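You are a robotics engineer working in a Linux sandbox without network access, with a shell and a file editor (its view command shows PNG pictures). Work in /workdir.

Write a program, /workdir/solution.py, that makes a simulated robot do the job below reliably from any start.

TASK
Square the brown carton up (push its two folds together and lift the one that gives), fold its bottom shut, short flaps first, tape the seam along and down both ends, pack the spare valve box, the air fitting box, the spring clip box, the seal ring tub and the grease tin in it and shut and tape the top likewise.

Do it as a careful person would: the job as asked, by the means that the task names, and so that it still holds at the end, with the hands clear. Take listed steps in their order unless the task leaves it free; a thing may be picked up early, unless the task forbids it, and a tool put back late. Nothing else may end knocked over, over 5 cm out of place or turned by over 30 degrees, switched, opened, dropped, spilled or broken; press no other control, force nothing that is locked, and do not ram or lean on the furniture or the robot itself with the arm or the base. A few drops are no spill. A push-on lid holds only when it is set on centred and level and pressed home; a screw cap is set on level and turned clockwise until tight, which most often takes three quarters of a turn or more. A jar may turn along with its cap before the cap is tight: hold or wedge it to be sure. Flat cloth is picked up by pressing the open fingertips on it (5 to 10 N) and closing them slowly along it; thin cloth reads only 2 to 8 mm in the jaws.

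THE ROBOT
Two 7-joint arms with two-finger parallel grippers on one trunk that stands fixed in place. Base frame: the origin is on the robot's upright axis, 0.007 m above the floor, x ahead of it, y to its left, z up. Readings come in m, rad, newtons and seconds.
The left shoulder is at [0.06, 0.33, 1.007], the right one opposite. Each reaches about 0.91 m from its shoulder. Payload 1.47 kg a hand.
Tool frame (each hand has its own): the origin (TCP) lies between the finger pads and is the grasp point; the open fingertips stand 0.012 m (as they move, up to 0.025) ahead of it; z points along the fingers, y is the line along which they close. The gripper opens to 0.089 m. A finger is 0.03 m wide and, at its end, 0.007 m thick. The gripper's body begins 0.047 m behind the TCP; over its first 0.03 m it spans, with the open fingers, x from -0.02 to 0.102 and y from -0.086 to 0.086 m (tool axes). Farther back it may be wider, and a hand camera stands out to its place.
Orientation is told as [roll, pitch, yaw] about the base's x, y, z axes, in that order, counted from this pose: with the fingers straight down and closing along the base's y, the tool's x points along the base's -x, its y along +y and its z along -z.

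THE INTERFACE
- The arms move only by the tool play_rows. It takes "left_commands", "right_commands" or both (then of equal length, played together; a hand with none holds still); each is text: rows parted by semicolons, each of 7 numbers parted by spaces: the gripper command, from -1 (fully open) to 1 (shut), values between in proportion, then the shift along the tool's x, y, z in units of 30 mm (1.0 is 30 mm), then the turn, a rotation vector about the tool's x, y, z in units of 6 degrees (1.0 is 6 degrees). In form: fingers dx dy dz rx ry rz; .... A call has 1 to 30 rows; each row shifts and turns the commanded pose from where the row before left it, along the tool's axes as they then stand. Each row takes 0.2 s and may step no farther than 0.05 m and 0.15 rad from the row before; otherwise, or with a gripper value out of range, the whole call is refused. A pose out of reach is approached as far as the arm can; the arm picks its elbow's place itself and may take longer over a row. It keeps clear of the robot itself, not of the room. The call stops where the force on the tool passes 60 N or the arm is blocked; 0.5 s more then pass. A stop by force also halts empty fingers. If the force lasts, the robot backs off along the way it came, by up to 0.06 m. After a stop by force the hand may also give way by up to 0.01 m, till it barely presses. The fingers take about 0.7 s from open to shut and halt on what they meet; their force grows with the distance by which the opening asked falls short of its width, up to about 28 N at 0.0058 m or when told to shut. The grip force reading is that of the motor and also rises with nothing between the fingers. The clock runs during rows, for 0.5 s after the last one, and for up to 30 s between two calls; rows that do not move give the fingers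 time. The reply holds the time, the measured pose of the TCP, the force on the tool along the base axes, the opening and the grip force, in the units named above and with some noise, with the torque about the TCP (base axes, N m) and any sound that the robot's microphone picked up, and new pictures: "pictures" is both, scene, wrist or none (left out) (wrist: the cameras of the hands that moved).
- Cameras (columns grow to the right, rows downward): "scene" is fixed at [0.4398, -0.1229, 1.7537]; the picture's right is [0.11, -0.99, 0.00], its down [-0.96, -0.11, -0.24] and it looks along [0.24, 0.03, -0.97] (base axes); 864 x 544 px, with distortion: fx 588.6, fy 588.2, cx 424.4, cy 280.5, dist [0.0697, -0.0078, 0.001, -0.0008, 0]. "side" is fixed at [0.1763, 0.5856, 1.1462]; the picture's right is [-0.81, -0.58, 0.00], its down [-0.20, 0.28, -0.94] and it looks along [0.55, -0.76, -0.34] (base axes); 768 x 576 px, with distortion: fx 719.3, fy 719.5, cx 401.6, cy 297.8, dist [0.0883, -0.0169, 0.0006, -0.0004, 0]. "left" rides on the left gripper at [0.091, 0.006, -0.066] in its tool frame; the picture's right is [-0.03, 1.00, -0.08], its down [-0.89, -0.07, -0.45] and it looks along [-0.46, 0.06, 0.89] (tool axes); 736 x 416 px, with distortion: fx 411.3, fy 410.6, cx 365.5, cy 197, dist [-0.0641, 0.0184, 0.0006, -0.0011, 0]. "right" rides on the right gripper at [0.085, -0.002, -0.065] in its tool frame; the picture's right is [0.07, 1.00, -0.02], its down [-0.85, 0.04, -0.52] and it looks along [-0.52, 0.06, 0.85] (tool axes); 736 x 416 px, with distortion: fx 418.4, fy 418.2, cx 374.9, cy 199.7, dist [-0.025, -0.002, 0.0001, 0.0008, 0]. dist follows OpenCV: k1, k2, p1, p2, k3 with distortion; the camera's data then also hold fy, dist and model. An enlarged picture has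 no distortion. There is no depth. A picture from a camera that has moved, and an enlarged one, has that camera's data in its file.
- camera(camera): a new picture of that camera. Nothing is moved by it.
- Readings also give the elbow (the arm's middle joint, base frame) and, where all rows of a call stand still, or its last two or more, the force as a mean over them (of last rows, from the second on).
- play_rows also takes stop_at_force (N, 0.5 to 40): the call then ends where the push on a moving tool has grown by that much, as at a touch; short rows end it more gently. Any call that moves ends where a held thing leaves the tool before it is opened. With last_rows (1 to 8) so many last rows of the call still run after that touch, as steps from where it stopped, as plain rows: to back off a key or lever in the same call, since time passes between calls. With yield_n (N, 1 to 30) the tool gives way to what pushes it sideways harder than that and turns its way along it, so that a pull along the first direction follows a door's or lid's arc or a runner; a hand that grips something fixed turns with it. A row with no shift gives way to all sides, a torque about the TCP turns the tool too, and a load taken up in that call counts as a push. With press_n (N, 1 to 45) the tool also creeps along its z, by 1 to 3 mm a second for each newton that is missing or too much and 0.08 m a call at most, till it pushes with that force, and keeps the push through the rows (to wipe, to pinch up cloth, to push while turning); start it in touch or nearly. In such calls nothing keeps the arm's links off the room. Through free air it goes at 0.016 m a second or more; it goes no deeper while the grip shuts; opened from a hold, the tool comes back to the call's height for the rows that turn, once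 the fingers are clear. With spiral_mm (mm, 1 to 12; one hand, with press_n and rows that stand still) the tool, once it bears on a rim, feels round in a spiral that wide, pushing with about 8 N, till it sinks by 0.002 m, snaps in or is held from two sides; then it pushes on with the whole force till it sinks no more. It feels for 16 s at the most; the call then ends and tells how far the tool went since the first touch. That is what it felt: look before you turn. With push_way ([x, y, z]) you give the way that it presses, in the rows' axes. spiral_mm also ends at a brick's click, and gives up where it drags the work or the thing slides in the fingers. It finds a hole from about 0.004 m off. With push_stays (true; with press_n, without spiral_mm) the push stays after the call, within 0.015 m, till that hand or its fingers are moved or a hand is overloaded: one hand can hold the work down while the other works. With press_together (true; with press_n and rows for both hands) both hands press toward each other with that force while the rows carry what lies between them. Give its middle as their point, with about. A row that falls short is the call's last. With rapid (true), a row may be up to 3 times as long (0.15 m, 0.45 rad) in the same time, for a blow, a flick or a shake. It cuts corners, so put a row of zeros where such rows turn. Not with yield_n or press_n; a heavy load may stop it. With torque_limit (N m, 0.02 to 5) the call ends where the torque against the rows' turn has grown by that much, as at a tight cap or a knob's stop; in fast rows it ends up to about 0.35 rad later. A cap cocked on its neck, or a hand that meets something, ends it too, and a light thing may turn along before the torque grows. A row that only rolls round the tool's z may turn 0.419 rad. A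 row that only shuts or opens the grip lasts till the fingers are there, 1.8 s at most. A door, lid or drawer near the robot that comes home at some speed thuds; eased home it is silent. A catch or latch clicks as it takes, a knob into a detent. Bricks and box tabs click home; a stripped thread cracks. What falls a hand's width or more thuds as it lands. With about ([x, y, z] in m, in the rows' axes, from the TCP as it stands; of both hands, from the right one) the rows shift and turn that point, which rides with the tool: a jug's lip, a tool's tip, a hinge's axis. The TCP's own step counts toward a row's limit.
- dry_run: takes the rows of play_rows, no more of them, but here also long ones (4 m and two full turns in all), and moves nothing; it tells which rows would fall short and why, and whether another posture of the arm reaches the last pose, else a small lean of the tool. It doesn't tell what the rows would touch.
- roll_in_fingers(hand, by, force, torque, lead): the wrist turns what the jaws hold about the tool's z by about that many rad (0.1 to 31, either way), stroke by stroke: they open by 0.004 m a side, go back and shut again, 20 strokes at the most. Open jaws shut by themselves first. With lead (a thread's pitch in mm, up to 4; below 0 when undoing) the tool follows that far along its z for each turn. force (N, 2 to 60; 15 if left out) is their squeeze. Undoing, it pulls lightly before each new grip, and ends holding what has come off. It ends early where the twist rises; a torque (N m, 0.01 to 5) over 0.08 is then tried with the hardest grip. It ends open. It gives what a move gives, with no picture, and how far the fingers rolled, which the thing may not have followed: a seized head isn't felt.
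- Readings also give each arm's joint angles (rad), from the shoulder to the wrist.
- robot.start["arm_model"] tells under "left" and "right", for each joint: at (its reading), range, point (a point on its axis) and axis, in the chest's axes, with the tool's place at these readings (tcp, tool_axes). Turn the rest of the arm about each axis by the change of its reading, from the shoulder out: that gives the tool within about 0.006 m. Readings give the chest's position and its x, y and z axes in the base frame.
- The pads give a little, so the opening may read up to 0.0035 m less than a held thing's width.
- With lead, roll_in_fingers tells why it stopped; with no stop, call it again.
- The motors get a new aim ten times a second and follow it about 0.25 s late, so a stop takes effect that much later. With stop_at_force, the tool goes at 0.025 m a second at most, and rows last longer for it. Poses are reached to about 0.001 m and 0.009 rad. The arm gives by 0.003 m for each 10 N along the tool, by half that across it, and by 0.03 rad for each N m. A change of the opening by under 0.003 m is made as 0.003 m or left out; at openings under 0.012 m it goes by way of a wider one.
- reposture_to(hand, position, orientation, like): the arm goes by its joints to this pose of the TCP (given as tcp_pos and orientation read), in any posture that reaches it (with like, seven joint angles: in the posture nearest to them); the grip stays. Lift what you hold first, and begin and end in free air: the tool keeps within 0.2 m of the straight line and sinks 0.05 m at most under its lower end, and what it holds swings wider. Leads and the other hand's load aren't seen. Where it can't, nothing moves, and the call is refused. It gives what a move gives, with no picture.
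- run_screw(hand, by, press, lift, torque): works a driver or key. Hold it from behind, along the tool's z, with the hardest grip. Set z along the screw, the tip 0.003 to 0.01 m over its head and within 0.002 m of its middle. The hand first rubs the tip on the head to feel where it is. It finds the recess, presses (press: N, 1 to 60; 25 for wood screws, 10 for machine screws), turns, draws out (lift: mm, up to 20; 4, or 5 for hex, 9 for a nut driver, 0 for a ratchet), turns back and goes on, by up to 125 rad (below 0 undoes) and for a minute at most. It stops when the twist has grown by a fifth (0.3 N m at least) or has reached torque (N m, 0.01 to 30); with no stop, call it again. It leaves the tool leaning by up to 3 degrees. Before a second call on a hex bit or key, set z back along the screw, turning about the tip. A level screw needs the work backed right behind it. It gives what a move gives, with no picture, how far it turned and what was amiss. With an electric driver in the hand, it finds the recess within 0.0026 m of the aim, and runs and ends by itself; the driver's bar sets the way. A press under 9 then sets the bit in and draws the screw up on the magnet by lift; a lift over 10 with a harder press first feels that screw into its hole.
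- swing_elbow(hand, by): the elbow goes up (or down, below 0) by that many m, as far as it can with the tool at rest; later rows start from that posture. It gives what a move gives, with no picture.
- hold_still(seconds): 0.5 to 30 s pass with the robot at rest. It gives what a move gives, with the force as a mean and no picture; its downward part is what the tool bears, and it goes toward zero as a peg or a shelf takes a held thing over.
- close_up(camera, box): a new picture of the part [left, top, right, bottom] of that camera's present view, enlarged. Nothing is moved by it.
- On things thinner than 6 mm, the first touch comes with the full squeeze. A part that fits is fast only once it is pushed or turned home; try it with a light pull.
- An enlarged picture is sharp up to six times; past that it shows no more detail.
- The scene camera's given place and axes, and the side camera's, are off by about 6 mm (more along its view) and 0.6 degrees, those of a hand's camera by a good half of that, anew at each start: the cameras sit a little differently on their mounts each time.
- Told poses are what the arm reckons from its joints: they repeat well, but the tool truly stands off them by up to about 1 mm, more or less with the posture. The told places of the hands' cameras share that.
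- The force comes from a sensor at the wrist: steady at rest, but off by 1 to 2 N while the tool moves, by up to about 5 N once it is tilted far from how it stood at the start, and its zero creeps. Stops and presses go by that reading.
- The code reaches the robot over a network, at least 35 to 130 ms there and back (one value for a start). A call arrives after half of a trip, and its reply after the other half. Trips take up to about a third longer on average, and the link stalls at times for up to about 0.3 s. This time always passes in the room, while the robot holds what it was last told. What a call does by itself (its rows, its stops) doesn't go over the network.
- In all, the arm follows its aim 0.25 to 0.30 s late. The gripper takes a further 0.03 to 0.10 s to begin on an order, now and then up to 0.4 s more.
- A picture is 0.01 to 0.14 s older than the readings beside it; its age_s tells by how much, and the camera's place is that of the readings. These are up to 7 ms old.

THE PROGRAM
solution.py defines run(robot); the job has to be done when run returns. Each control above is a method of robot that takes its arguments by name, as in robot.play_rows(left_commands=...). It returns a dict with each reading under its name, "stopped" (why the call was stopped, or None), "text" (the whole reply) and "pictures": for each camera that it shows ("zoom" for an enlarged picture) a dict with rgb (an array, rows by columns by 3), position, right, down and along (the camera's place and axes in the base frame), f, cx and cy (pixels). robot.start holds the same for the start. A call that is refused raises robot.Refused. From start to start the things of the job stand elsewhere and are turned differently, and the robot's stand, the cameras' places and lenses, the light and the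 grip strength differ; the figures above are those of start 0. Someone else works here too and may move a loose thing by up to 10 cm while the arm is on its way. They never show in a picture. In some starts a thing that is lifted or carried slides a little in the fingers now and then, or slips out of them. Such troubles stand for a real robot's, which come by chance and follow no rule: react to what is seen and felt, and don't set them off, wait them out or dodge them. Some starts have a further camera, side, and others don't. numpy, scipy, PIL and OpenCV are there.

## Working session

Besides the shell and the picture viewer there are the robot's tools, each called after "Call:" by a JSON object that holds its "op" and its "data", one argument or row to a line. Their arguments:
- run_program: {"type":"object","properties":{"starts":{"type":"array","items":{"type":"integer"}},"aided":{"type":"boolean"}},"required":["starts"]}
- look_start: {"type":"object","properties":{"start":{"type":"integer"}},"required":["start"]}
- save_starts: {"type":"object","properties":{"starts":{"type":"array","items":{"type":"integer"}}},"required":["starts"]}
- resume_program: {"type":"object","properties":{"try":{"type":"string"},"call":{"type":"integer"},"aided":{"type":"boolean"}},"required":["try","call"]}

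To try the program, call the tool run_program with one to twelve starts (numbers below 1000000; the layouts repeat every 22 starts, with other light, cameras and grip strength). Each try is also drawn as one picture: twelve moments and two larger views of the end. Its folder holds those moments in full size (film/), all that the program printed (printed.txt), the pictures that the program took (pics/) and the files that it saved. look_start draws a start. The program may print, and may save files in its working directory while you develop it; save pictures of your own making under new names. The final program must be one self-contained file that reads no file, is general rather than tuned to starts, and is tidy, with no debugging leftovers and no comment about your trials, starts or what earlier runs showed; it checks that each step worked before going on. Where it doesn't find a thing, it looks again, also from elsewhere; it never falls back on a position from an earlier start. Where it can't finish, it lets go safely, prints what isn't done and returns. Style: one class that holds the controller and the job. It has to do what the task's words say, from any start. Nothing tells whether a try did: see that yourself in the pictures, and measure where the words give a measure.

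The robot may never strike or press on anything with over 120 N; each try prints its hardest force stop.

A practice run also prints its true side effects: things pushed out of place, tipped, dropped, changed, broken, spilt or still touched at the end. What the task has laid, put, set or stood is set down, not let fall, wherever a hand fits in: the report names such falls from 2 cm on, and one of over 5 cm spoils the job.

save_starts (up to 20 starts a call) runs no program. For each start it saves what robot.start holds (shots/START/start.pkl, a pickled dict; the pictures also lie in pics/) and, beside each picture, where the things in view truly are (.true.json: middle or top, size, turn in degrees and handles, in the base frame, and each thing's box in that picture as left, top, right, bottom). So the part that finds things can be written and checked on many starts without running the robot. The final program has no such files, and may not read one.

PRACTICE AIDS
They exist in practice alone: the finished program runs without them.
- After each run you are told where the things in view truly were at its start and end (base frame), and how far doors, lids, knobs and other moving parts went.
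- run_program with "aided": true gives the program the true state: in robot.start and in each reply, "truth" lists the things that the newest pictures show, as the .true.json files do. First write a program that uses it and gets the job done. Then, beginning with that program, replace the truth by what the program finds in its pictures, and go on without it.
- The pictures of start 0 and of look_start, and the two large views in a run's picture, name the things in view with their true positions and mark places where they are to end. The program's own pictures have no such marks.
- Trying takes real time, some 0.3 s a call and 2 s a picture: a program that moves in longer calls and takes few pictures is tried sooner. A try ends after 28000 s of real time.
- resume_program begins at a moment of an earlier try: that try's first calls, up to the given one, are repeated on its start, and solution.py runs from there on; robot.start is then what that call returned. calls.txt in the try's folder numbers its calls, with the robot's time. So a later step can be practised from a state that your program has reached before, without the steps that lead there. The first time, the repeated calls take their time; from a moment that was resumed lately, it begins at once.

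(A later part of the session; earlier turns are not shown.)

```bash
cd /workdir && cat src/c_see.py
```

```text
    # --------------------------------------------------------------------------------- finding things in pictures

    def find_edges(self, pictures):
        """Finds the table's front and left edge: lines at its height across which all pictures show a step."""
        def steps(heading, distances, stretch):
            points = distances[:, None, None] * level(heading) + stretch[:, None] * level(heading + 90) + self.table * Z
            total, count = 0, 1
            for picture in pictures:
                pixels = [project(picture, points + by * level(heading)) for by in (0.004, -0.004)]
                inner, outer = (np.log(sample(picture, side) + 0.02) for side in pixels)
                plain = (in_view(picture, pixels[1]) & (np.ptp([inner, outer], axis=3).max(axis=0) < 0.3))[..., None]
                total, count = total + plain * np.clip(inner - outer, -0.3, 0.3), count + plain
            return np.percentile(np.linalg.norm(cv2.blur(total / count, (7, 3)), axis=2), 35, axis=1)

        twists, distances, stretch = np.arange(-12, 12.1, 1), np.arange(0.42, 0.6, 0.002), np.arange(-0.06, 0.3, 0.004)
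        scores = np.array([steps(twist, distances, stretch - 0.5 * sin(twist)) for twist in twists])
        row, column = np.unravel_index(scores.argmax(), scores.shape)
        twist, front = twists[row], distances[column]
        distances = level(twist - 90) @ [0.6, 0.22, 0] - np.arange(0, 0.4, 0.002)
        scores = steps(twist - 90, distances, front + np.arange(0.02, 0.36, 0.004))
        left = distances[np.argmax(scores > 0.4 * scores.max())] - 0.004
        self.edges = [(level(twist), front), (level(twist - 90), left)]

    def find_item(self, picture, name):
        """An item as a picture shows it on the table, or None. Glare pales it, so several saturations are tried."""
        kind, found = ITEMS[name], []
        if not kind["colour"]:
            return self.find_by_lid(picture, *kind["size"][1:])
        hues, saturation = kind["colour"]
        for outline in (outline for part in (1, 2, 0.6) for outline in patches(picture, hues, part * saturation)):
            found += self.fit_item(picture, outline, kind)
            if any(item["share"] > 0.88 for item in found):
                break
        return best_of(found)

    def fit_item(self, picture, outline, kind):
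        """The ways in which an item can rest on the table so as to show an outline.

        A round item that may be on its side counts as an upright one that is wide enough to contain it.
        """
        length, width, height = kind["size"]
        (x, y), sides, heading = spread_of(picture, outline, self.table + height / 2)
        if not (0.7 * length < sides[0] < 2.2 * length and self.inside_table(np.array([x, y, 0])) > -0.01
                and x < FAR_END and y > GUN_SIDE):
            return
        for on_side in (False, True):
            def item(x, y, heading, scale):
                across, up = width * scale, height * (1 if kind["round"] else scale)
                size = (length * scale, up, across) if on_side else (length * scale, across, up)
                return block((x, y, self.table), heading, size, kind["round"])

            def shape(*numbers):
                return (rims_of if kind["round"] and on_side else corners_of)(item(*numbers))

            twists = [0] if kind["round"] and not on_side else (0, 45, 90, 135)
            guesses = [(x, y, heading + twist, 1) for twist in twists]
            numbers, share = fit_shape([(picture, outline)], shape, guesses, (0.03, 0.03, 60, 0.04))
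            found = dict(item(*numbers), share=share - 0.2 * on_side * (not kind["round"]))
            if kind["round"] and (on_side or not kind["colour"]):
                found["size"] = np.array([1.3 * width, 1.3 * width, height])
            if share > 0.7 and abs(numbers[3] - 1) < 0.18:
                yield found

    def white_spots(self, picture, height):
        """Samples a picture on a grid at a height over the table.

        Returns the grid, where it is white, and a function that gives the brightness at a radius round its points.
        """
        grid = np.moveaxis(np.mgrid[0.44:FAR_END:0.002, GUN_SIDE:0.55:0.002, 0:1][..., 0], 0, -1)
        grid += (self.table + height) * Z
        pixels = project(picture, grid)
        colours = sample(picture, pixels)
        brightness = np.log(colours.min(axis=2) + 0.02)
        white = in_view(picture, pixels) & ~coloured(colours, (0, 360), 0.3) & ~coloured(colours, (-25, 70), 0.16)
        white = (cv2.blur(white * 1.0, (17, 17)) > 0.9) & (cv2.blur(brightness, (17, 17)) > -0.5)

        def around(radius):
            shifts = [np.column_stack([np.eye(2), way[1::-1] * radius / 0.002]) for way in RING[::2]]
            return np.array([cv2.warpAffine(brightness, shift, brightness.shape[::-1]) for shift in shifts])

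        return grid, white & (self.inside_table(grid) > 0), around

    def find_by_lid(self, picture, width, height):
        """An upright tub, by the disc at its height that looks most like a white lid with lettering, or None."""
        def lid(x, y, scale):
            return [x, y, self.table + height] + scale * width / 2 * RING

        grid, white, around = self.white_spots(picture, height)
        radii, rim = np.arange(0.023, 0.028, 0.001), around(0.021)
        steps = np.array([np.clip(around(r - 0.002) - around(r + 0.002), -0.1, 0.1).mean(axis=0) for r in radii])
        lettering = np.clip(np.median(rim, axis=0) - cv2.blur(around(0)[0], (13, 13)), -0.15, 0.15)
        scores = (steps + 0.25 * lettering - 0.2 * rim.std(axis=0)) * white
        size, row, column = np.unravel_index(scores.argmax(), scores.shape)
        self.dbg = scores.max()
        if scores.max() < 0.082:
            return None
        outline = sharpened(picture, project(picture, grid[row, column] + radii[size] * RING), np.min)
        (x, y, scale), share = fit_shape([(picture, outline)], lid, [(*grid[row, column, :2], 1)], (0.03, 0.03, 0.04))
        tub = block((x, y, self.table), 0, (scale * width, scale * width, height), True)
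        return tub if share > 0.5 and abs(scale - 1) < 0.18 else None

    def fit_white_patch(self, picture, name):
        """The fits of a white item, however it lies, to the patch that stands out best from the shadow round it."""
        grid, white, around = self.white_spots(picture, 0.025)
        points, steps = grid.reshape(-1, 3), 0
        for radius in np.arange(0.018, 0.034, 0.003):
            steps = np.clip(around(radius) - around(radius + 0.003), steps, 0.1)
        scores = (cv2.blur(steps.mean(axis=0), (3, 3)) * white * (self.inside_table(grid) > 0.03)).ravel()
        for other in self.others(name):
            scores[distance_to(other, points - 0.025 * Z) < 0.015] = 0
        if scores.max() < 0.07:
            return []
        spokes = np.array([np.outer(np.arange(0.013, 0.043, 0.0005), level(heading)) for heading in range(360)])
        pixels = project(picture, points[scores.argmax()] + spokes)
        brightness = sample(picture, pixels).min(axis=2)
        edges = np.argmax(brightness[:, :-4] - brightness[:, 4:], axis=1) + 2
        return self.fit_item(picture, pixels[range(360), edges], ITEMS[name])

    def fit_carton(self, pictures, shape, guesses, spread):
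        """Fits a shape of the carton to what is brown in the pictures; it is sought about the largest patch too."""
        sights = [(picture, patches(picture, *BROWN)) for picture in pictures]
        if not sights[0][1]:
            return None
        numbers, share = fit_shape([(picture, np.vstack(outlines)[::2]) for picture, outlines in sights if outlines],
                                   shape, guesses(sights[0][1][0].mean(axis=0)), spread)
        self.dbg = share, shape(*numbers)
        if share < 0.5:
            return None
        self.foot, self.heading = np.array([*numbers[:2], self.table]), numbers[2]
        return numbers[3]

    def find_sleeve(self, *pictures):
        """Finds the carton while it lies on a long wall; returns the angle by which it is open, or None."""
        def shape(x, y, heading, angle):
            angle = min(angle, 130)
            rise = 2 * HALF_WIDTH * np.array([-cos(angle), 0, sin(angle)]) + BOARD * Z
            foot = np.array([(along * (HALF_LENGTH + BOARD * sin(angle) - 0.001), across * ON_FLAPS, BOARD)
                             for along in (1, -1) for across in (1, -1)])
            return [x, y, self.table] + np.vstack([foot, foot + rise]) @ turn(Z, heading).T

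        def guesses(pixel):
            return [(*(on_level(pictures[0], pixel, self.table + 2 * HALF_WIDTH * sin(angle))[0]
                       + HALF_WIDTH * cos(angle) * level(heading))[:2], heading, angle)
                    for heading in (65, 90, 115) for angle in (2, 35, 85)]

        return self.fit_carton(pictures, shape, guesses, (0.05, 0.05, 30, 30))

    def find_carton(self, picture, shut):
        """Finds the carton while it stands; returns by how much it is out of square, or None."""
        height = self.middle + (HALF_HEIGHT + BOARD / 2 if shut else ON_FLAPS - 0.002)

        def shape(x, y, heading, shear, splay):
            foot = np.array([along * (HALF_LENGTH + BOARD) * X + across * (HALF_WIDTH + BOARD) * level(90 + shear)
                             for along in (1, -1) for across in (1, -1)])
            return [x, y, self.table] + np.vstack([foot, foot * (1 + splay) + height * Z]) @ turn(Z, heading).T

        def guesses(pixel):
            x, y, _ = on_level(picture, pixel, self.table + height)[0]
            expected = (*self.foot[:2], self.heading, 0, 0)
            return [expected] + [(x, y, self.heading + twist, 0, 0) for twist in (-40, 0, 40)]

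        return self.fit_carton([picture], shape, guesses, (0.05, 0.05, 30, 0.5 if shut else 10, 0.02))

    def find_gun_parts(self, picture, height):
        """The fits of the tape gun's red hub, and those of its red handle, to what a picture shows; the best first."""
        middle, hubs, handles = self.table + height, [], []

        def hub(x, y):
            return [x, y, middle + GUN_HUB[2]] + HUB_RADIUS * RING

        def handle(x, y, heading):
            return corners_of(block([x, y, middle - HANDLE_SIZE[2] / 2], heading, HANDLE_SIZE))

        for outline in (outline for red in GUN_REDS for outline in patches(picture, *red)):
            place, (length, width), heading = spread_of(picture, outline, middle + 0.02)
            if place[1] < -0.9:  # beside the table
                continue
            if 0.04 < length < 0.16 and width < 0.6 * length:
                handles.append(fit_shape([(picture, outline)], handle, [(*place, heading)], (0.05, 0.05, 30)))
            if 0.05 < length < 0.09:
                guesses = [place + by * level(heading + 90)[:2] for by in (0, 0.02, -0.02)]
                hubs.append(fit_shape([(picture, outline)], hub, guesses, (0.05, 0.05)))
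        self.dbg = hubs, handles
        return [sorted(fits, key=lambda fit: -fit[1]) for fits in (hubs, handles)]

    def find_gun(self, picture, handle_seen=0):
        """The pose of the tape gun if it lies on either side and at least that share of its handle is seen, or None."""
        middle, (hubs, handles) = self.table + GUN_HALF_WIDTH, self.find_gun_parts(picture, GUN_HALF_WIDTH)
        handles = [numbers for numbers, share in handles if share >= handle_seen]
        for (centre, share), (x, y, heading) in itertools.product(hubs, handles):
            # While the gun lies hub down, its side plate hides most of the hub.
            for twist, (flip, least_share) in itertools.product((0, 180), ((0, 0.4), (180, 0.22))):
                axes = turn(Z, heading + twist) @ turn(X, flip)
                origin = np.append(centre - (axes @ GUN_HUB)[:2], middle)
                misfit = np.abs(([x, y, middle] - origin) @ axes - GUN_HANDLE)
                if share > least_share and misfit[0] < 0.07 and misfit[1] < 0.015:
                    return origin, axes
        return None

    def find_standing_gun(self, picture):
        """Roughly the pose of the tape gun if it stands on edge, by its handle and the tape ahead of that, or None."""
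        for ((x, y, heading), _), twist in itertools.product(self.find_gun_parts(picture, 0.045)[1], (0, 180)):
            axes = turn(Z, heading + twist) @ turn(X, 90)
            origin = [x, y, self.table + 0.045] - axes @ (GUN_HANDLE + 0.015 * X)
            roll = origin + (GUN_HUB * [1, 1, 0] + 0.02 * RING) @ axes.T
            brown = coloured(sample(picture, project(picture, roll[None])), *BROWN)
            if brown.mean() > 0.6 and distance_to(self.standing_carton(), roll).min() > 0:
                return origin, axes
        return None

    def find_gun_in_hand(self, picture):
        """How far the gun seems to have slid and sagged in the fingers, by its hub, or None."""
        position, rotation = self.pose("right")

        def hub(*slip):
            place, axes = grip_on_gun(*slip)
            return position + (GUN_HUB + HUB_RADIUS * RING - place) @ axes @ rotation.T

        fits = [fit_shape([(picture, outline)], hub, [(0, 0, 0, 4)], (0.005, 0.002, 0.0003, 5))
                for red in GUN_REDS for outline in patches(picture, *red)[:2]]
        fits = [fit for fit in fits if np.all(np.abs(fit[0]) < (0.014, 0.005, 0.008, 16))]
        slip, share = max(fits, key=lambda fit: fit[1], default=(None, 0))
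        return slip if share > 0.2 else None

    def shows_tape(self, picture, places):
        """Whether a picture shows a band unlike the card to both sides at all these places, each along and down."""
        top, fine = self.middle + HALF_HEIGHT + BOARD / 2, np.arange(-0.004, 0.005, 0.001)
        contrasts = []
        for along, down in places:
            points = np.array([[self.at(along, across + by, top - down) for by in fine]
                               for across in (-0.036, -0.012, 0.012, 0.036)])
            bands = np.log(sample(picture, project(picture, points)).mean(axis=1) + 0.02)
            contrasts.append(np.linalg.norm([-0.5, 0.5, 0.5, -0.5] @ bands))
        self.dbg = contrasts
        return min(contrasts) > 0.065

    # --------------------------------------------------------------------------------------------------- looking

    def picture(self, camera, open_hand=True):
        """A picture with its camera's place and colours corrected."""
        if camera in HANDS and open_hand and self.opening[camera] < OPEN:
            self.fingers(camera, OPEN)
        picture = self.call("camera", camera=camera)["pictures"][camera]
        if camera not in self.whites:
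            self.whites[camera] = table_colour(picture, self.table)
        return remounted(balanced(picture, self.whites[camera]), self.mounts.get(camera, np.zeros(6)))

    def pictures_from(self, hand, *poses):
        """Pictures from one pose after another, for as long as they are asked for; the scene camera's comes last."""
        for pose in poses:
            self.travel(hand, pose)
            yield self.picture(hand)
        self.rest(hand)
        yield self.picture("scene")

    def calibrate(self, hand):
        """Finds how far a hand's camera is off its given place, by views from several sides, which it returns."""
        point = np.array([0.64, 0.12 if hand == "left" else -0.42, self.table])
        views = ((45, 25, 0.5), (60, 0, 0.42), (0, -20, 0.36), (0, 0, 0.3),
                 (0, 28, 0.34), (-60, 0, 0.42), (-45, 25, 0.5))
        poses = [viewing(point, *view) for view in views] + [resting(hand)]
        pictures = list(itertools.islice(self.pictures_from(hand, *poses), len(poses)))
        self.mounts[hand] = mount_error(pictures)
        return [remounted(picture, self.mounts[hand]) for picture in pictures]

    def look_for_items(self):
        """Finds the items that are not yet packed."""
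        missing, pictures = [name for name in ITEMS if name not in self.packed], []
        views = ((0.78, 0.1, 0, 18), (0.58, 0.12, 0, 0), (0.7, 0.02, -50, 10), (0.68, 0.25, 50, 0))
        poses = [viewing(np.array([x, y, self.table]), heading, slant, 0.5) for x, y, heading, slant in views]
        for picture in self.pictures_from("left", resting("left"), *poses):
            pictures.append(picture)
            found = {name: item for name in missing if (item := self.find_item(picture, name))}
            self.items.update(found)
            missing = [name for name in missing if name not in found]
            if not missing:
                return
        if missing == [TUB]:
            fits = [fit for picture in pictures[:-1] for fit in self.fit_white_patch(picture, TUB)]
            if fits:
                self.items[TUB] = best_of(fits)
                return
        raise RuntimeError("not found: " + ", ".join(missing))

    def look_closely(self, hand, name, pose):
        """Measures an item from just short of a pose, and stays there; returns False if it has been moved."""
        near, before = shifted(pose, 0.03 * Z - 0.075 * pose[1][:, 2]), self.items[name]["foot"]
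        self.travel(hand, near)
        item = self.find_item(self.picture(hand), name)
        if item and np.linalg.norm(item["foot"] - before) < 0.015:
            self.items[name] = item
            return True
        self.rest(hand)
        self.look_for_items()
        if np.linalg.norm(self.items[name]["foot"] - before) > 0.005:
            return False
        self.travel(hand, near)
        return True

    def overlook_carton(self):
        """Pictures of the work spot from above, the first from straight above."""
        yield from self.pictures_from("right", (self.spot + [-0.05, -0.04, 0.52], tool(0, 33)),
                                      viewing(self.spot + 0.1 * Z, 50, 20, 0.5), resting("right"))
        raise RuntimeError("the carton was not found as it should be")

    def look_at_sleeve(self):
        """Finds the lying carton and returns how far it is open, which shows best from the left."""
        self.rest("left")
        for picture in self.overlook_carton():
            angle = self.find_sleeve(picture, self.picture("left"))
            if angle is not None:
                return angle

    def look_at_carton(self, shut):
        self.rest("left")
        for picture in self.overlook_carton():
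            if self.find_carton(picture, shut) is not None:
                return picture

    def look_at_seam(self):
        """Finds the shut carton past the left hand, which holds it."""
        top = self.at(-0.02, 0, self.middle + HALF_HEIGHT)
        pictures = self.pictures_from("right", viewing(top, 55, 28, 0.4), viewing(top, 35, 32, 0.44))
        if all(self.find_carton(picture, shut=True) is None for picture in pictures):
            raise RuntimeError("the carton was not found shut")

    def look_for_gun(self):
        views, pictures = ((0.8, -0.58, 0, 20), (0.68, -0.65, -40, 5), (0.75, -0.3, 35, 22)), []
        poses = [viewing(np.array([x, y, self.table]), heading, slant, 0.5) for x, y, heading, slant in views]
        for picture in self.pictures_from("right", resting("right"), *poses):
            pictures.append(picture)
            self.gun = self.find_gun(picture, handle_seen=0.4)
            if self.gun:
                return
        guesses = (find(picture) for find in (self.find_gun, self.find_standing_gun) for picture in pictures)
        self.gun = next(filter(None, guesses), None)
        if not self.gun:
            raise RuntimeError("the tape gun was not found")

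    def look_closely_at_gun(self):
        """Measures the gun from above its handle; returns False if it is seen to have been moved."""
        self.travel("right", shifted(self.holding_gun(self.gun), 0.1 * Z))
        before, self.gun = self.gun, self.find_gun(self.picture("right")) or self.gun
        return np.linalg.norm(self.gun[0] - before[0]) < 0.025

    def tape_is_laid(self):
        """Whether tape is seen all along the seam and down both ends."""
        if not self.shows_tape(self.look_at_carton(shut=True), [(along, 0) for along in np.linspace(-0.11, 0.11, 12)]):
            return False
        for hand, end, across, heading in (("left", 1, 0.11, -65), ("right", -1, -0.15, 62)):
            self.travel(hand, placed(self.at(0.265 * end + 0.015, across, self.middle + 0.25), tool(heading, 68), LENS))
            picture = self.picture(hand)
            self.rest(hand)
            if not self.shows_tape(picture, [(end * (HALF_LENGTH + BOARD), down) for down in (0.016, 0.032, 0.052)]):
                return False
        return True
```

```bash
cd /workdir && sed -n 1,300p src/d_job.py
```

```text
    # ------------------------------------------------------------------------------------------ clearing the table

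    def get_bearings(self):
        """Finds the table and what is on it, and picks the spot to work on."""
        for hand in HANDS:
            self.rest(hand)
        self.calibrate("right")
        pictures = self.calibrate("left")
        self.find_edges(pictures)
        self.look_at_sleeve()
        self.rest("right")
        self.look_for_items()
        self.feel_table()
        self.find_edges(pictures)
        self.look_for_gun()
        self.gun_home = self.gun
        normal, distance = self.edges[0]
        x = max(0.615, (distance + 0.07 * normal[1]) / normal[0] + 0.133)
        y = min(-0.05, 0.33 - np.sqrt(max(0.7 ** 2 - (x - 0.06) ** 2, 0)))
        self.spot = np.array([x, y, self.table])
        self.askew = np.interp(x, (0.645, 0.7), (150, 140))  # this keeps its far end within the tape gun's reach
        self.brink = (distance + 0.085) * normal + 0.56 * np.cross(normal, Z)

    def feel_table(self):
        """Finds the table's height by touching it where it is bare."""
        things = [*self.items.values(), self.carton()]
        free = max((point for point in self.table_points(0.05) if self.within_reach("left", (point, tool(0, 8)))),
                   key=lambda point: min(distance_to(thing, point)[0] for thing in things))
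        self.travel("left", touching(free + 0.12 * Z, Z, tool(self.bearing("left", free), 15)))
        self.opening["left"] = 0
        self.shift("left", -0.09 * Z, speed=0.08)
        if not self.shift("left", -0.07 * Z, stop_at_force=3):
            raise RuntimeError("the table was not felt")
        position, rotation = self.pose("left")
        self.table = (position + rotation @ [-0.0135, 0, TIP[2] - 0.002])[2] - 0.0025
        self.shift("left", 0.1 * Z)

    def table_points(self, margin):
        """A grid over the left part of the table."""
        points = np.array([(x, y, self.table) for x in np.arange(0.46, 0.9, 0.015)
                           for y in np.arange(-0.1, 0.5, 0.015)])
        return points[self.inside_table(points) > margin]

    def inside_table(self, points):
        return np.min([points @ normal - distance for normal, distance in self.edges], axis=0)

    def carton(self):
        """The carton as it is while items are handled: flat at first, and later standing on the spot."""
        if self.middle == ON_SIDE:
            return block(self.at(-HALF_WIDTH, 0, 0), self.heading, (0.42, 0.275, 0.013))
        return self.standing_carton()

    def standing_carton(self):
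        return block(self.spot, self.askew, (0.26, 0.19, 0.2))

    def others(self, name):
        """The other items and the carton."""
        return [item for other, item in self.items.items() if other != name] + [self.carton()]

    @staticmethod
    def grip_pose(item, heading, pitch, lead=0):
        point = item["foot"] + lead * level(heading) + (item["size"][2] - 0.008) * Z
        return placed(point, tool(heading, pitch), np.array([0, 0, 0.012]))

    @staticmethod
    def room_for_hand(pose, item, obstacles):
        points = hand_points(pose, item["size"][1] + 0.016)
        return min([distance_to(thing, points).min() for thing in obstacles], default=1)

    def plan_grip(self, item, obstacles, pitches, lead=0, least_room=0.002):
        """The heading and pitch from which the left hand takes an item best, or None."""
        bearing = self.bearing("left", item["foot"])
        headings = bearing + np.arange(-90, 91, 15) if item["round"] else item["heading"] + np.array([0, 180])
        choices = []
        for heading, pitch in itertools.product(headings, pitches):
            pose = self.grip_pose(item, heading, pitch, lead)
            aside = abs(wrap(heading - bearing))
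            if aside < 125 and self.within_reach("left", pose) and self.within_reach("left", shifted(pose, 0.1 * Z)):
                room = self.room_for_hand(pose, item, obstacles)
                if room > least_room:
                    choices.append((min(room, 0.015) - 3e-5 * (aside + abs(pitch)), heading, pitch))
        return max(choices)[1:] if choices else None

    def out_of_the_way(self, item, margin=0):
        """Whether an item is clear of the room that the carton and the hands at its ends take up."""
        x, y, _ = (outline_of(item) - self.spot).T
        return np.all(y > np.interp(x, [0.08, 0.2], [0.18, 0.14]) + margin)

    def ready_to_pack(self, name, items):
        """Whether an item is out of the carton's way and can be gripped as its slot asks."""
        item, kind = items[name], ITEMS[name]
        obstacles = [self.standing_carton()] + [items[other] for other in items if other != name]
        return self.out_of_the_way(item) and bool(self.plan_grip(item, obstacles, [kind["pitch"]], kind["lead"]))

    def plan_parking(self, name, pitch, obstacles, choosy):
        """A place out of the way for an item, or None; if choosy, one where it is ready to pack and hinders none."""
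        ready = [name] + [other for other in self.items if other != name and self.ready_to_pack(other, self.items)]
        points = self.table_points(0.035)
        points = points[(points[:, 1] > self.spot[1] + 0.18) & (distance_to(self.items[name], points) > 0)
                        & (np.min([distance_to(thing, points) for thing in obstacles], axis=0) > 0.03)]
        ranges = np.linalg.norm((points - self.arms["left"]["points"][0])[:, :2], axis=1)
        cost = np.abs(ranges - 0.66 - 0.004 * ITEMS[name]["pitch"]) + 0.3 * np.abs(points[:, 1] - 0.28)
        for room, aside in itertools.product((0.012, 0.004), (0, 30, -30, 60, -60, 90)):
            for point in points[np.argsort(cost)]:
                item = dict(self.items[name], foot=point, heading=self.bearing("left", point) + aside)
                outline, pose = outline_of(item), self.grip_pose(item, item["heading"], pitch)
                if not (self.within_reach("left", shifted(pose, 0.1 * Z + 0.008 * X))
                        and self.inside_table(outline).min() > 0.008 + room and self.out_of_the_way(item, 0.008)
                        and min(distance_to(thing, outline).min() for thing in obstacles) > 0.01 + room
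                        and self.room_for_hand(pose, item, obstacles) > room):
                    continue
                grown = dict(item, size=np.add(item["size"], (room, room, 0)), foot=point + 0.008 * X)
                if not choosy or all(self.ready_to_pack(other, {**self.items, name: grown}) for other in ready):
                    return item
        return None

    def plan_pull(self, item, obstacles):
        """The nearest place to which an item can be slid and where it can then be gripped, or None."""
        points, outline = self.table_points(0.07), outline_of(item)
        points = points[np.argsort(np.linalg.norm(points - item["foot"], axis=1))][4:]
        for gap, point in itertools.product((0.012, 0), points):
            path = np.vstack([outline + part * (point - item["foot"]) for part in np.linspace(0.1, 1, 10)])
            beyond = dict(item, foot=point + 0.025 * level(self.bearing("left", point)))
            if (all(distance_to(thing, path).min() > gap for thing in obstacles)
                    and self.plan_grip(dict(item, foot=point), obstacles, (10, 25), least_room=0.01)
                    and self.plan_grip(beyond, [], (10, 25))):
                return point
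        return None

    def make_room(self):
        """Puts aside the items that are in the carton's way or too far off to be gripped."""
        for _ in range(12):
            self.look_for_items()
            waiting = [name for name, item in self.items.items()
                       if not (self.out_of_the_way(item) and self.plan_grip(item, [], PITCHES))]
            if not waiting:
                return
            self.rearrange(waiting)
        raise RuntimeError("the items could not be put aside")

    def rearrange(self, names):
        """Parks one of these items. If none can be gripped, it slides one clear, or else clears a lane for that."""
        names = sorted(names, key=lambda name: self.items[name]["foot"][0])
        if any(map(self.put_aside, names)):
            return
        for name in names:
            point = self.plan_pull(self.items[name], self.others(name))
            if point is not None:
                self.pull(name, point)
                return
        for name in names:
            foot, point = self.items[name]["foot"], self.plan_pull(self.items[name], [self.carton()])
            if point is None:
                continue
            way = point - foot
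            lane = block(foot + way / 2, heading_of(way), (np.linalg.norm(way) + 0.14, 0.14, 0.005))
            gaps = {other: distance_to(lane, outline_of(item)).min()
                    for other, item in self.items.items() if other != name}
            if any(self.put_aside(other, lane) for other in sorted(gaps, key=gaps.get)):
                return
        raise RuntimeError("these cannot be reached or put aside: " + ", ".join(names))

    def put_aside(self, name, *keep_free):
        """Moves an item to a parking place; returns whether there is a way to do that."""
        obstacles = [*self.others(name), *keep_free]
        for choosy, room, pitch in itertools.product((True, False), (0.01, 0.002), PITCHES):
            grip = self.plan_grip(self.items[name], obstacles, [pitch], least_room=room)
            parked = grip and self.plan_parking(name, pitch, obstacles, choosy)
            if parked:
                if self.pick(name, *grip):
                    self.park(name, parked, pitch)
                return True
        return False

    def pull(self, name, point):
        """Slides an item to a point with one hand or, if that gets no hold on it, nearer with both.

        Once the carton stands, it bars the right hand's way.
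        """
        foot, bars = self.items[name]["foot"], [] if self.middle == ON_SIDE else [self.standing_carton()]
        hand = "left" if foot[1] > 0 or bars else "right"
        if not self.look_closely(hand, name, self.grip_pose(self.items[name], self.bearing(hand, foot), 45, -0.03)):
            return
        item, behind = self.items[name], np.arange(0, 0.07, 0.002)
        way = point - item["foot"]
        to_edge = behind[distance_to(item, item["foot"] - np.outer(behind, unit(way))) < 0.003].max()
        pose = self.hooking(hand, item["foot"] + min(item["size"]) * Z, to_edge, way, *bars)
        if self.overreach(hand, pose) < STRETCH:
            self.drag(hand, pose, way, press=7)
        self.rest(hand)
        self.look_for_items()
        if np.linalg.norm(self.items[name]["foot"] - item["foot"]) < 0.015 and not bars:
            self.draw_in(self.items[name])

    def draw_in(self, item):
        """Slides an item nearer between the fingertips of both hands, which need not get behind it for that."""
        def hands(x, gap, back=0, lift=0):
            outline, z = outline_of(item), self.table + 0.027 + lift
            ys = outline[np.abs(outline[:, 0] - x) < 0.006, 1]
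            return [touching(np.array([x - back, y + side * gap, z]), side * Y, tool(-28 * side, 58))
                    for side, y in ((1, ys.max()), (-1, ys.min()))]

        x = min(item["foot"][0] - np.arange(0, 0.022, 0.003),
                key=lambda x: max(STRETCH - 0.002, *map(self.overreach, HANDS, hands(x, -0.004))))
        for hand, pose in zip(HANDS, hands(x, 0.04, 0.03, 0.1)):
            self.travel(hand, pose)
            self.opening[hand] = 0
        self.move_pairs([hands(x, 0.025, 0, 0.05)], speed=0.07)
        self.move_pairs([hands(x, 0.025, 0, 0.005)], stop_at_force=4)
        if max(self.pose(hand)[0][2] for hand in HANDS) < hands(x, 0, 0, 0.016)[0][0][2]:
            self.move_pairs([hands(x, 0.02), hands(x, -0.005), hands(x, -0.005, 0.06), hands(x, 0.025, 0.06)],
                            speed=0.04)
        self.move_pairs([hands(x, 0.04, 0.06, 0.1)])
        self.rest("right")
        self.look_at_sleeve()
        self.rest("right")

    def pick(self, name, heading, pitch, lead=0):
        """Lifts an item with the left hand, unless it is no longer where it was; returns whether it did."""
        if not self.look_closely("left", name, self.grip_pose(self.items[name], heading, pitch)):
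            return False
        item = self.items[name]
        if not item["round"]:
            heading += wrap(2 * (item["heading"] - heading)) / 2
        pose = self.grip_pose(item, heading, pitch, lead)
        self.opening["left"] = max(item["size"][1:]) + 0.016
        self.move(left=[shifted(pose, 0.055 * Z), shifted(pose, 0.032 * Z)], speed=0.12)
        if self.move(left=pose, stop_at_force=5):
            raise RuntimeError(f"the fingers do not get round the {name}")
        self.grip(item)
        self.move(left=shifted(pose, 0.07 * Z), speed=0.12)
        return True

    def grip(self, item):
        """Closes the left fingers on an item; on a box no harder than it takes, since its card would crush.

        A box may lie on either of its long faces, so its larger width is tried first.
        """
        widths = [item["size"][1]] if item["round"] else sorted(item["size"][1:], reverse=True)
        squeezes = [widths[0] - 0.02] if item["round"] else (0.0026, 0.0038, 0.005, 0.0062)
        for width, squeeze in itertools.product(widths, squeezes):
            self.fingers("left", width - squeeze)
            if self.now["left_finger_force"] > 5.5:
                self.holding["left"] = True
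                item["size"][1:] = self.now["left_opening"] + 0.001, item["size"][1:].sum() - width
                return
            self.fingers("left", width + 0.004)
        raise RuntimeError("an item was not felt between the fingers")

    def set_down(self, item, pose, dodge):
        """Lowers the held item to a pose and lets go; if it meets something on the way, it dodges by a vector.

        Where dodging does not help, the item only hangs askew in the fingers, and goes to its own place after all.
        """
        dodged = 0
        for dodges in (0, 1, 2, 0):
            if dodges != dodged:
                self.shift("left", 0.006 * Z, (dodges - dodged) * dodge, speed=0.04)
                dodged = dodges
            self.move(left=shifted(pose, dodges * dodge - 0.008 * Z), stop_at_force=3)
            if self.pose("left")[0][2] - pose[0][2] < 0.014:
                break
        self.holding["left"] = False
        self.fingers("left", item["size"][1] + 0.007)

    def park(self, name, parked, pitch):
        parked["size"] = self.items[name]["size"]
        pose = self.grip_pose(parked, parked["heading"], pitch)
        self.move(left=[self.halfway(shifted(pose, 0.07 * Z)), shifted(pose, 0.07 * Z), shifted(pose, 0.03 * Z)])
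        self.set_down(parked, pose, -0.025 * Y)
        self.shift("left", 0.1 * Z)
        self.items[name] = parked

    def halfway(self, pose):
        """A pose halfway to another, by which the left hand turns the way that its wrist allows."""
        position, rotation = self.aim["left"]
        bearing = self.bearing("left", position)
        here, there = (wrap(heading_of(axes[:, 0]) - bearing) for axes in (rotation, pose[1]))
        return (position + pose[0]) / 2, turn(Z, (there - here) / 2) @ rotation

    # --------------------------------------------------------------------------------------------- squaring it up

    def at(self, along, across, height):
        """A point by the carton: along its length toward the left, across it away from the robot, over the table."""
        return self.foot + along * level(self.heading) + across * level(self.heading - 90) + height * Z

    def square_up(self):
        for _ in range(9):
            angle = self.look_at_sleeve()
            if angle > 81:
                return
            if angle > 14:
                self.set_creases()
            else:
                self.open_sleeve()
        raise RuntimeError("the carton does not stay square")

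    def at_folds(self, angle, force, across=(0, 0)):
        """The poses in which the hands push on the sleeve's two folds with a force, while it is open by an angle."""
```

```bash
cd /workdir && sed -n 300,592p src/d_job.py
```

```text
        """The poses in which the hands push on the sleeve's two folds with a force, while it is open by an angle."""
        edge, give, climb = np.array([-0.015, 0, 0.0215]), force / STIFFNESS, np.interp(angle, [55, 90], [0, 0.06])
        left = self.at(HALF_LENGTH + 0.002 - give - climb * cos(angle), across[0], 0.001 + climb * sin(angle))
        right = self.at(give - HALF_LENGTH - 0.003 - 2 * HALF_WIDTH * cos(angle), across[1],
                        2 * HALF_WIDTH * sin(angle) - 0.005 - angle / 15000)
        return (placed(left, tool(self.heading, -np.clip(angle - 60, 0, 35)), edge),
                placed(right, tool(self.heading - 180), edge))

    def room_by_gun(self, pose, opening):
        """How far the right hand keeps from the gun in a pose."""
        origin, axes = self.gun
        points = np.vstack([hand_points(pose, opening), hand_points(pose, 0.4 * opening)])
        parts = [block(origin + axes @ [x, y, 0], heading_of(axes[:, 0]), (length, width, 0.04), length == width)
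                 for x, y, length, width in GUN_PARTS]
        return min(distance_to(part, points).min() for part in parts)

    def plan_clasp(self):
        """How far off its middle each hand reaches its fold of the flat carton and keeps clear of the gun, or None."""
        choices = []
        for across in itertools.product((0, -0.04, 0.04, -0.07, 0.07, -0.1, 0.1), repeat=2):
            poses = self.at_folds(2, -16, across)
            room = self.room_by_gun(poses[1], 0.055)
            if np.ptp(across) < 0.15 and room > 0.003 and all(map(self.within_reach, HANDS, poses)):
                choices.append((min(room, 0.009) - 0.001 * (np.abs(across).sum() + 2 * np.ptp(across)), across))
        return max(choices)[1] if choices else None

    def nudge_sleeve(self):
        """Slides the flat carton away from the gun: by its right fold if the shut fingers fit in, else by its face."""
        fold = -HALF_LENGTH - 2 * HALF_WIDTH
        places = [(fold - 0.015, across) for across in sorted(np.linspace(-0.12, 0.12, 13), key=abs)]
        choices = [*itertools.product((0.012, 0.003), places), (0, (fold + 0.12, 0))]
        for (room, place), pitch in itertools.product(choices, (0, 15, 30, 45)):
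            pose = touching(self.at(*place, 0.002), Z, tool(self.heading - 90, pitch))
            if self.within_reach("right", shifted(pose, 0.09 * Z)) and self.room_by_gun(pose, 0) > room:
                self.drag("right", pose, 0.045 * level(self.heading), opening=0)
                return
        raise RuntimeError("the flat carton cannot be reached")

    def open_sleeve(self):
        """Slides the flat carton to the spot between both hands.

        If they have the folds by their middle, they then push these together and lift the right one, which gives.
        """
        self.look_for_gun()
        across = self.plan_clasp()
        if across is None:
            self.nudge_sleeve()
            return
        beside = self.at_folds(2, -16, across)
        for hand, pose in zip(HANDS[::-1], beside[::-1]):
            self.travel(hand, shifted(pose, 0.09 * Z - 0.02 * X))
            self.opening[hand] = 0.055
        self.move_pairs([[shifted(pose, height * Z) for pose in beside] for height in (0.08, 0.065)], speed=0.1)
        if not self.move_pairs([[shifted(pose, 0.002 * Z) for pose in beside]], stop_at_force=4):
            self.move_pairs([self.at_folds(2, force, across) for force in (-8, 7)], speed=0.025)
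            self.foot, self.heading = self.spot, ACROSS
            self.move_pairs([self.at_folds(2, 7, across)], speed=0.06, spin=10)
            if any(across):
                self.move_pairs([self.at_folds(2, -10, across)], speed=0.05)
            else:
                self.move_pairs([self.at_folds(2, 24)], speed=0.025)
                arc = [(5, 24), (10, 18), (20, 10), (30, 6), (45, 4), (60, 3), (75, 2), (90, 1), (100, 1)]
                self.move_pairs([self.at_folds(*step) for step in arc], speed=0.045)
                back = [(85, -4), (70, -4), (55, -4), (40, -4), (25, -25)]
                self.move_pairs([self.at_folds(*step) for step in back], speed=0.1)
        self.move(**{hand: shifted(self.aim[hand], 0.15 * Z + side * 0.03 * level(self.heading) - 0.02 * X)
                     for hand, side in zip(HANDS, (1, -1))})

    def set_creases(self):
        """Pins the half open carton by a flap and folds it well past square, so that it springs back to square."""
        away, edge = level(self.heading - 90), np.array([-0.015, 0, 0.0215])
        pin = placed(self.at(-0.02, -0.121, 0), tool(self.heading - 180, 0, 55))
        self.travel("left", shifted(pin, 0.11 * Z - 0.09 * away), POSTURE_PIN)
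        self.opening.update(left=0, right=0.055)
        self.move(left=[shifted(pin, 0.018 * Z - 0.03 * away), shifted(pin, 0.018 * Z)], speed=0.1)
        self.move(left=shifted(pin, -0.003 * Z), speed=0.03)

        def on_fold(angle, gap=0.003):
            point = self.at(-HALF_LENGTH - gap - 2 * HALF_WIDTH * cos(angle), 0, 2 * HALF_WIDTH * sin(angle) - 0.012)
            return placed(point, tool(self.heading - 180, -20), edge)

        def on_wall(angle, gap=BOARD):
            point = self.at(-HALF_LENGTH - 0.158 * cos(angle) - gap * sin(angle), 0,
                            BOARD + 0.158 * sin(angle) - gap * cos(angle))
            return placed(point, tool(self.heading - 180, -np.clip(110 - angle, 0, 20)), edge)

        self.travel("right", shifted(on_fold(16, 0.02), 0.15 * Z))
        self.move(right=on_fold(16, 0.02))
        self.move(right=[on_fold(angle) for angle in (20, 35, 50, 70, 85)]
                  + [on_wall(angle) for angle in (95, 105, 120, 135)], speed=0.07)
        self.call("hold_still", seconds=14)
        self.move(right=[on_wall(angle, 0.008) for angle in (120, 100, 80, 65)], speed=0.08)
        self.shift("right", 0.12 * Z)
        self.shift("left", 0.022 * Z, -0.06 * away, 0.2 * Z + 0.15 * Y)

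    # ------------------------------------------------------------------------------------------ turning it about

    @staticmethod
    def clasp(point, heading, pitch, inward, gap):
        """The poses of both hands with their fingertips a gap away from the carton's end walls."""
        return [touching(point + side * (HALF_LENGTH + BOARD + gap) * level(heading), side * level(heading),
                         tool(heading - 90, pitch) @ turn(X, -side * inward)) for side in (1, -1)]

    def tip_over(self, *rests):
        """Tips the carton away from the robot between both hands, a quarter turn for each rest that is given."""
        def hands(foot, heading, height, tipped, gap):
            offset = turn(level(heading), tipped) @ (0.03 * Z - 0.03 * level(heading - 90))
            return self.clasp(foot + height * Z + offset, heading, 75 - tipped, 65, gap)

        for hand, pose in zip(HANDS, hands(self.foot, self.heading, 0.21, 0, 0.06)):
            self.travel(hand, pose, POSTURE_TIP[hand])
            self.opening[hand] = 0
        for middle in rests:
            here = (self.foot, self.heading)
            self.move_pairs([hands(*here, 0.19, 0, 0.05), hands(*here, self.middle, 0, 0.04)], speed=0.1)
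            before = self.force("left") - self.force("right")
            self.move_pairs([hands(*here, self.middle, 0, -0.007)], speed=0.05)
            if (self.force("left") - self.force("right") - before) @ level(self.heading) < 5:
                raise RuntimeError("the carton was not felt between the hands")
            self.move_pairs([hands(self.foot + part * (self.spot - self.foot),
                                   self.heading + part * (ACROSS - self.heading), 0.19, 90 * part, -0.007)
                             for part in np.linspace(0, 1, 7)] + [hands(self.spot, ACROSS, middle + 0.012, 90, -0.007)],
                            speed=0.15, spin=35)
            self.foot, self.heading, self.middle = self.spot, ACROSS, middle
            self.move_pairs([hands(self.spot, ACROSS, middle - 0.002, 90, -0.007)], speed=0.03)
            self.move_pairs([hands(self.spot, ACROSS, middle, 90, 0.03)], speed=0.06)
            self.move_pairs([hands(self.spot, ACROSS, 0.21, tipped, 0.06) for tipped in (90, 45, 0)])
        self.move_pairs([hands(self.spot, ACROSS, 0.3, 0, 0.08)])

    def turn_askew(self):
        """Turns the open carton on the spot, by its near long flap."""
        def pinch(part):
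            heading = self.heading + part * (self.askew - self.heading)
            point = self.foot + part * (self.spot - self.foot) - (HALF_WIDTH + BOARD / 2) * level(heading - 90)
            return point + (self.middle + HALF_HEIGHT + 0.07) * Z, tool(heading - 180)

        for _ in range(4):
            self.look_at_carton(shut=False)
            if np.linalg.norm(self.foot - self.spot) < 0.02 and abs(self.heading - self.askew) < 5:
                return
            self.travel("right", shifted(pinch(0), 0.09 * Z))
            self.fingers("right", 0.06)
            self.move(right=pinch(0), speed=0.1)
            self.fingers("right", 0)
            lag = 0.045 * level(self.askew) * (self.middle == ON_FLAPS)  # with no bottom yet, its far wall trails
            self.move(right=[shifted(pinch(part), part * lag) for part in np.linspace(0, 1, 7)] + [pinch(1)],
                      speed=0.05, spin=30)
            self.fingers("right", 0.04)
            self.shift("right", 0.09 * Z)
            self.foot, self.heading = self.spot, self.askew
        raise RuntimeError("the carton could not be turned")

    def turn_shut(self, goal):
        """Turns the carton on the spot to a heading, between both hands, once its flaps are folded."""
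        def hands(part, gap, lift=0):
            heading = self.heading + part * (goal - self.heading)
            point = self.foot + part * (self.spot - self.foot) - 0.02 * level(heading - 90)
            return self.clasp(point + (self.middle + HALF_HEIGHT - 0.012 + lift) * Z, heading, 40, 0, gap)

        if np.linalg.norm(self.foot - self.spot) < 0.03 and abs(self.heading - goal) < 8:
            return
        for hand, pose in zip(HANDS[::-1], hands(0, 0.022, 0.07)[::-1]):
            self.travel(hand, pose)
            self.opening[hand] = 0
        self.move_pairs([hands(0, 0.022, 0.04), hands(0, 0.022), hands(0, -0.001)], speed=0.04)
        self.move_pairs([hands(part, -0.001) for part in np.linspace(0, 1, 11)], speed=0.1, spin=25)
        self.move_pairs([hands(1, 0.025)], speed=0.05)
        self.move_pairs([hands(1, 0.06, 0.1)])
        self.foot, self.heading = self.spot, goal
        self.look_at_carton(shut=True)

    def stand_bottom_up(self):
        if self.middle == ON_SIDE:
            self.square_up()
            self.tip_over(ON_FLAPS)
        self.turn_askew()

    def stand_upright(self):
        if self.middle == ON_FLAPS:
            self.look_at_carton(shut=True)
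            self.turn_shut(ACROSS)
            self.tip_over(ON_SIDE, ON_BOTTOM)
        elif self.middle == ON_SIDE:
            self.look_at_sleeve()
            self.tip_over(ON_BOTTOM)
        self.turn_askew()

    # ------------------------------------------------------------------------------------------ folding the flaps

    def on_short_flap(self, end, angle, radius, across):
        """A point on the outside of the near (1) or far (-1) short flap, and the normal there."""
        out = end * level(self.heading)
        normal = cos(angle) * out + sin(angle) * Z
        hinge = self.at(end * (HALF_LENGTH + BOARD / 2), across, self.middle + HALF_HEIGHT - SHORT_DROP)
        return hinge + radius * (cos(angle) * Z - sin(angle) * out) + BOARD / 2 * normal, normal

    def on_long_flap(self, hand, angle, inset=None, gap=0):
        """The pose of a hand on its long flap: on the edge, firmly enough to lead it by friction, or inset from it."""
        if hand == "left":
            side, along, rotation = 1, 0.07, tool(self.heading - 90, 0, -20)
        else:
            side, along, rotation = -1, -0.03, tool(self.heading + 90, -22)
        radius = FLAP - (inset or np.interp(angle, [0, 30, 60, 90], [0.0095, 0.0055, 0.0025, 0.0005]))
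        across = HALF_WIDTH + BOARD / 2 + (BOARD / 2 + gap) * cos(angle) - radius * sin(angle)
        height = self.middle + HALF_HEIGHT + radius * cos(angle) + (BOARD / 2 + gap) * sin(angle)
        return placed(self.at(along, side * across, height), rotation)

    def fold_shut(self):
        """Folds the four flaps that stand up. It ends with the left hand pressing on the seam."""
        if self.middle in self.folded:
            self.shut_long_flaps()
            return
        self.fold_short_flaps()
        self.fold_long_flaps()
        self.folded.append(self.middle)
        self.close_seam()

    def fold_short_flaps(self):
        """Folds both short flaps down together; the open right hand then spans the gap and holds the two.

        The left hand pushes a little nearer to the robot than the right one, which keeps the carton square.
        """
        def near_flap(angle, gap=0):
            point, normal = self.on_short_flap(1, angle, np.interp(angle, [20, 55], [0.068, 0.045]), -0.047)
            return touching(point + gap * normal, normal, tool(self.heading - 195, 50))

        def far_flap(angle, gap=0):
            point, normal = self.on_short_flap(-1, angle, np.interp(angle, [40, 90], [0.073, 0.076]), -0.036)
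            rotation = tool(self.heading + 90, -12, np.interp(angle, [0, 48], [18, 0]))
            return placed(point + gap * normal, rotation, np.array([0.0135, -0.046, 0.012]))

        self.travel("right", self.reachable("right", shifted(far_flap(0, 0.024), 0.08 * Z)))
        self.fingers("right", OPEN)
        self.travel("left", shifted(near_flap(0, 0.016), 0.07 * Z))
        self.fingers("left", 0)
        self.move(left=near_flap(0, 0.016), right=far_flap(0, 0.024), speed=0.1)
        free = self.force("left") + self.force("right")
        angles = [(0, 0), (15, 15), (32, 28), (50, 38), (68, 48), (85, 60), (100, 75), (100, 90)]
        way = [(near_flap(near), far_flap(far)) for near, far in angles] + [(near_flap(100), far_flap(90, -0.011))]
        self.move_pairs(way[:4], speed=0.05)
        for _ in range(4):
            self.move_pairs(way[4:], speed=0.05)
            if (self.force("left") + self.force("right") - free)[2] < 20:
                break
            self.move_pairs(way[:2:-1], speed=0.07)  # they have caught on the long walls, and come free as they rise
        else:
            raise RuntimeError("the short flaps jam")
        self.shift("left", 0.03 * Z + 0.02 * level(self.heading), 0.12 * Z + 0.04 * level(self.heading))
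        self.travel("left", shifted(self.aim["left"], 0.02 * Z))  # brings the elbow back up

    def fold_long_flaps(self):
        """Half folded, the left long flap keeps the short ones down, and the right hand is free for its own."""
        self.move(left=shifted(self.on_long_flap("left", 0), 0.04 * Z))
        free = self.force("left")
        self.move(left=[self.on_long_flap("left", angle) for angle in (0, 5, 15, 30, 40, 50)], speed=0.045)
        if np.linalg.norm(self.force("left") - free) < 2.5:
            raise RuntimeError("a long flap did not follow the fingers")
        self.shift("right", -0.12 * self.aim["right"][1][:, 2], speed=0.12)
        self.opening["right"] = 0
        self.move(right=shifted(self.on_long_flap("right", 0), 0.03 * Z), speed=0.05)
        self.move(right=[self.on_long_flap("right", angle) for angle in (0, 5, 15, 30, 45, 60, 75, 84, 70, 55)],
                  speed=0.045)

    def shut_long_flaps(self):
        """Shuts the long flaps anew, which have been folded before."""
        for hand in HANDS[::-1]:
            self.travel(hand, shifted(self.on_long_flap(hand, 10, 0.01, 0.01), 0.05 * Z))
            self.opening[hand] = 0
            self.move(**{hand: [self.on_long_flap(hand, angle, 0.01, 0.005) for angle in (10, 30, 50)]}, speed=0.06)
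        self.close_seam()

    def close_seam(self):
        """Shuts the right long flap by its face, which leaves the seam free for the left hand and its flap."""
        self.move(right=[self.on_long_flap("right", *step) for step in
                         ((48, 0.028, 0.006), (62, 0.03, 0.002), (76, 0.032), (90, 0.032))], speed=0.045)
        if self.move(left=[self.on_long_flap("left", angle) for angle in (60, 75, 90)], stop_at_force=18):
            raise RuntimeError("a long flap jammed")
        self.shift("left", -0.007 * Z, speed=0.04)
        self.shift("right", 0.03 * Z, 0.1 * Z + 0.1 * level(self.heading + 90))
        self.hold_seam()

    def hold_seam(self):
        """Makes the left hand press firmly on the shut flaps; a stop of either arm takes that pressure off."""
        for _ in range(4):
            self.shift("left", (self.force("left")[2] - 20) / STIFFNESS * Z, speed=0.04)
            offset = self.pose("left")[0] - self.on_long_flap("left", 90)[0]
            if self.force("left")[2] > 16 or offset[2] < -0.007:
                break
        self.seam_held = -0.007 < offset[2] < 0.008 and np.linalg.norm(offset) < 0.032
        if not self.seam_held:
            raise RuntimeError("the flaps are not held shut")

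    # ---------------------------------------------------------------------------------------------------- taping
```

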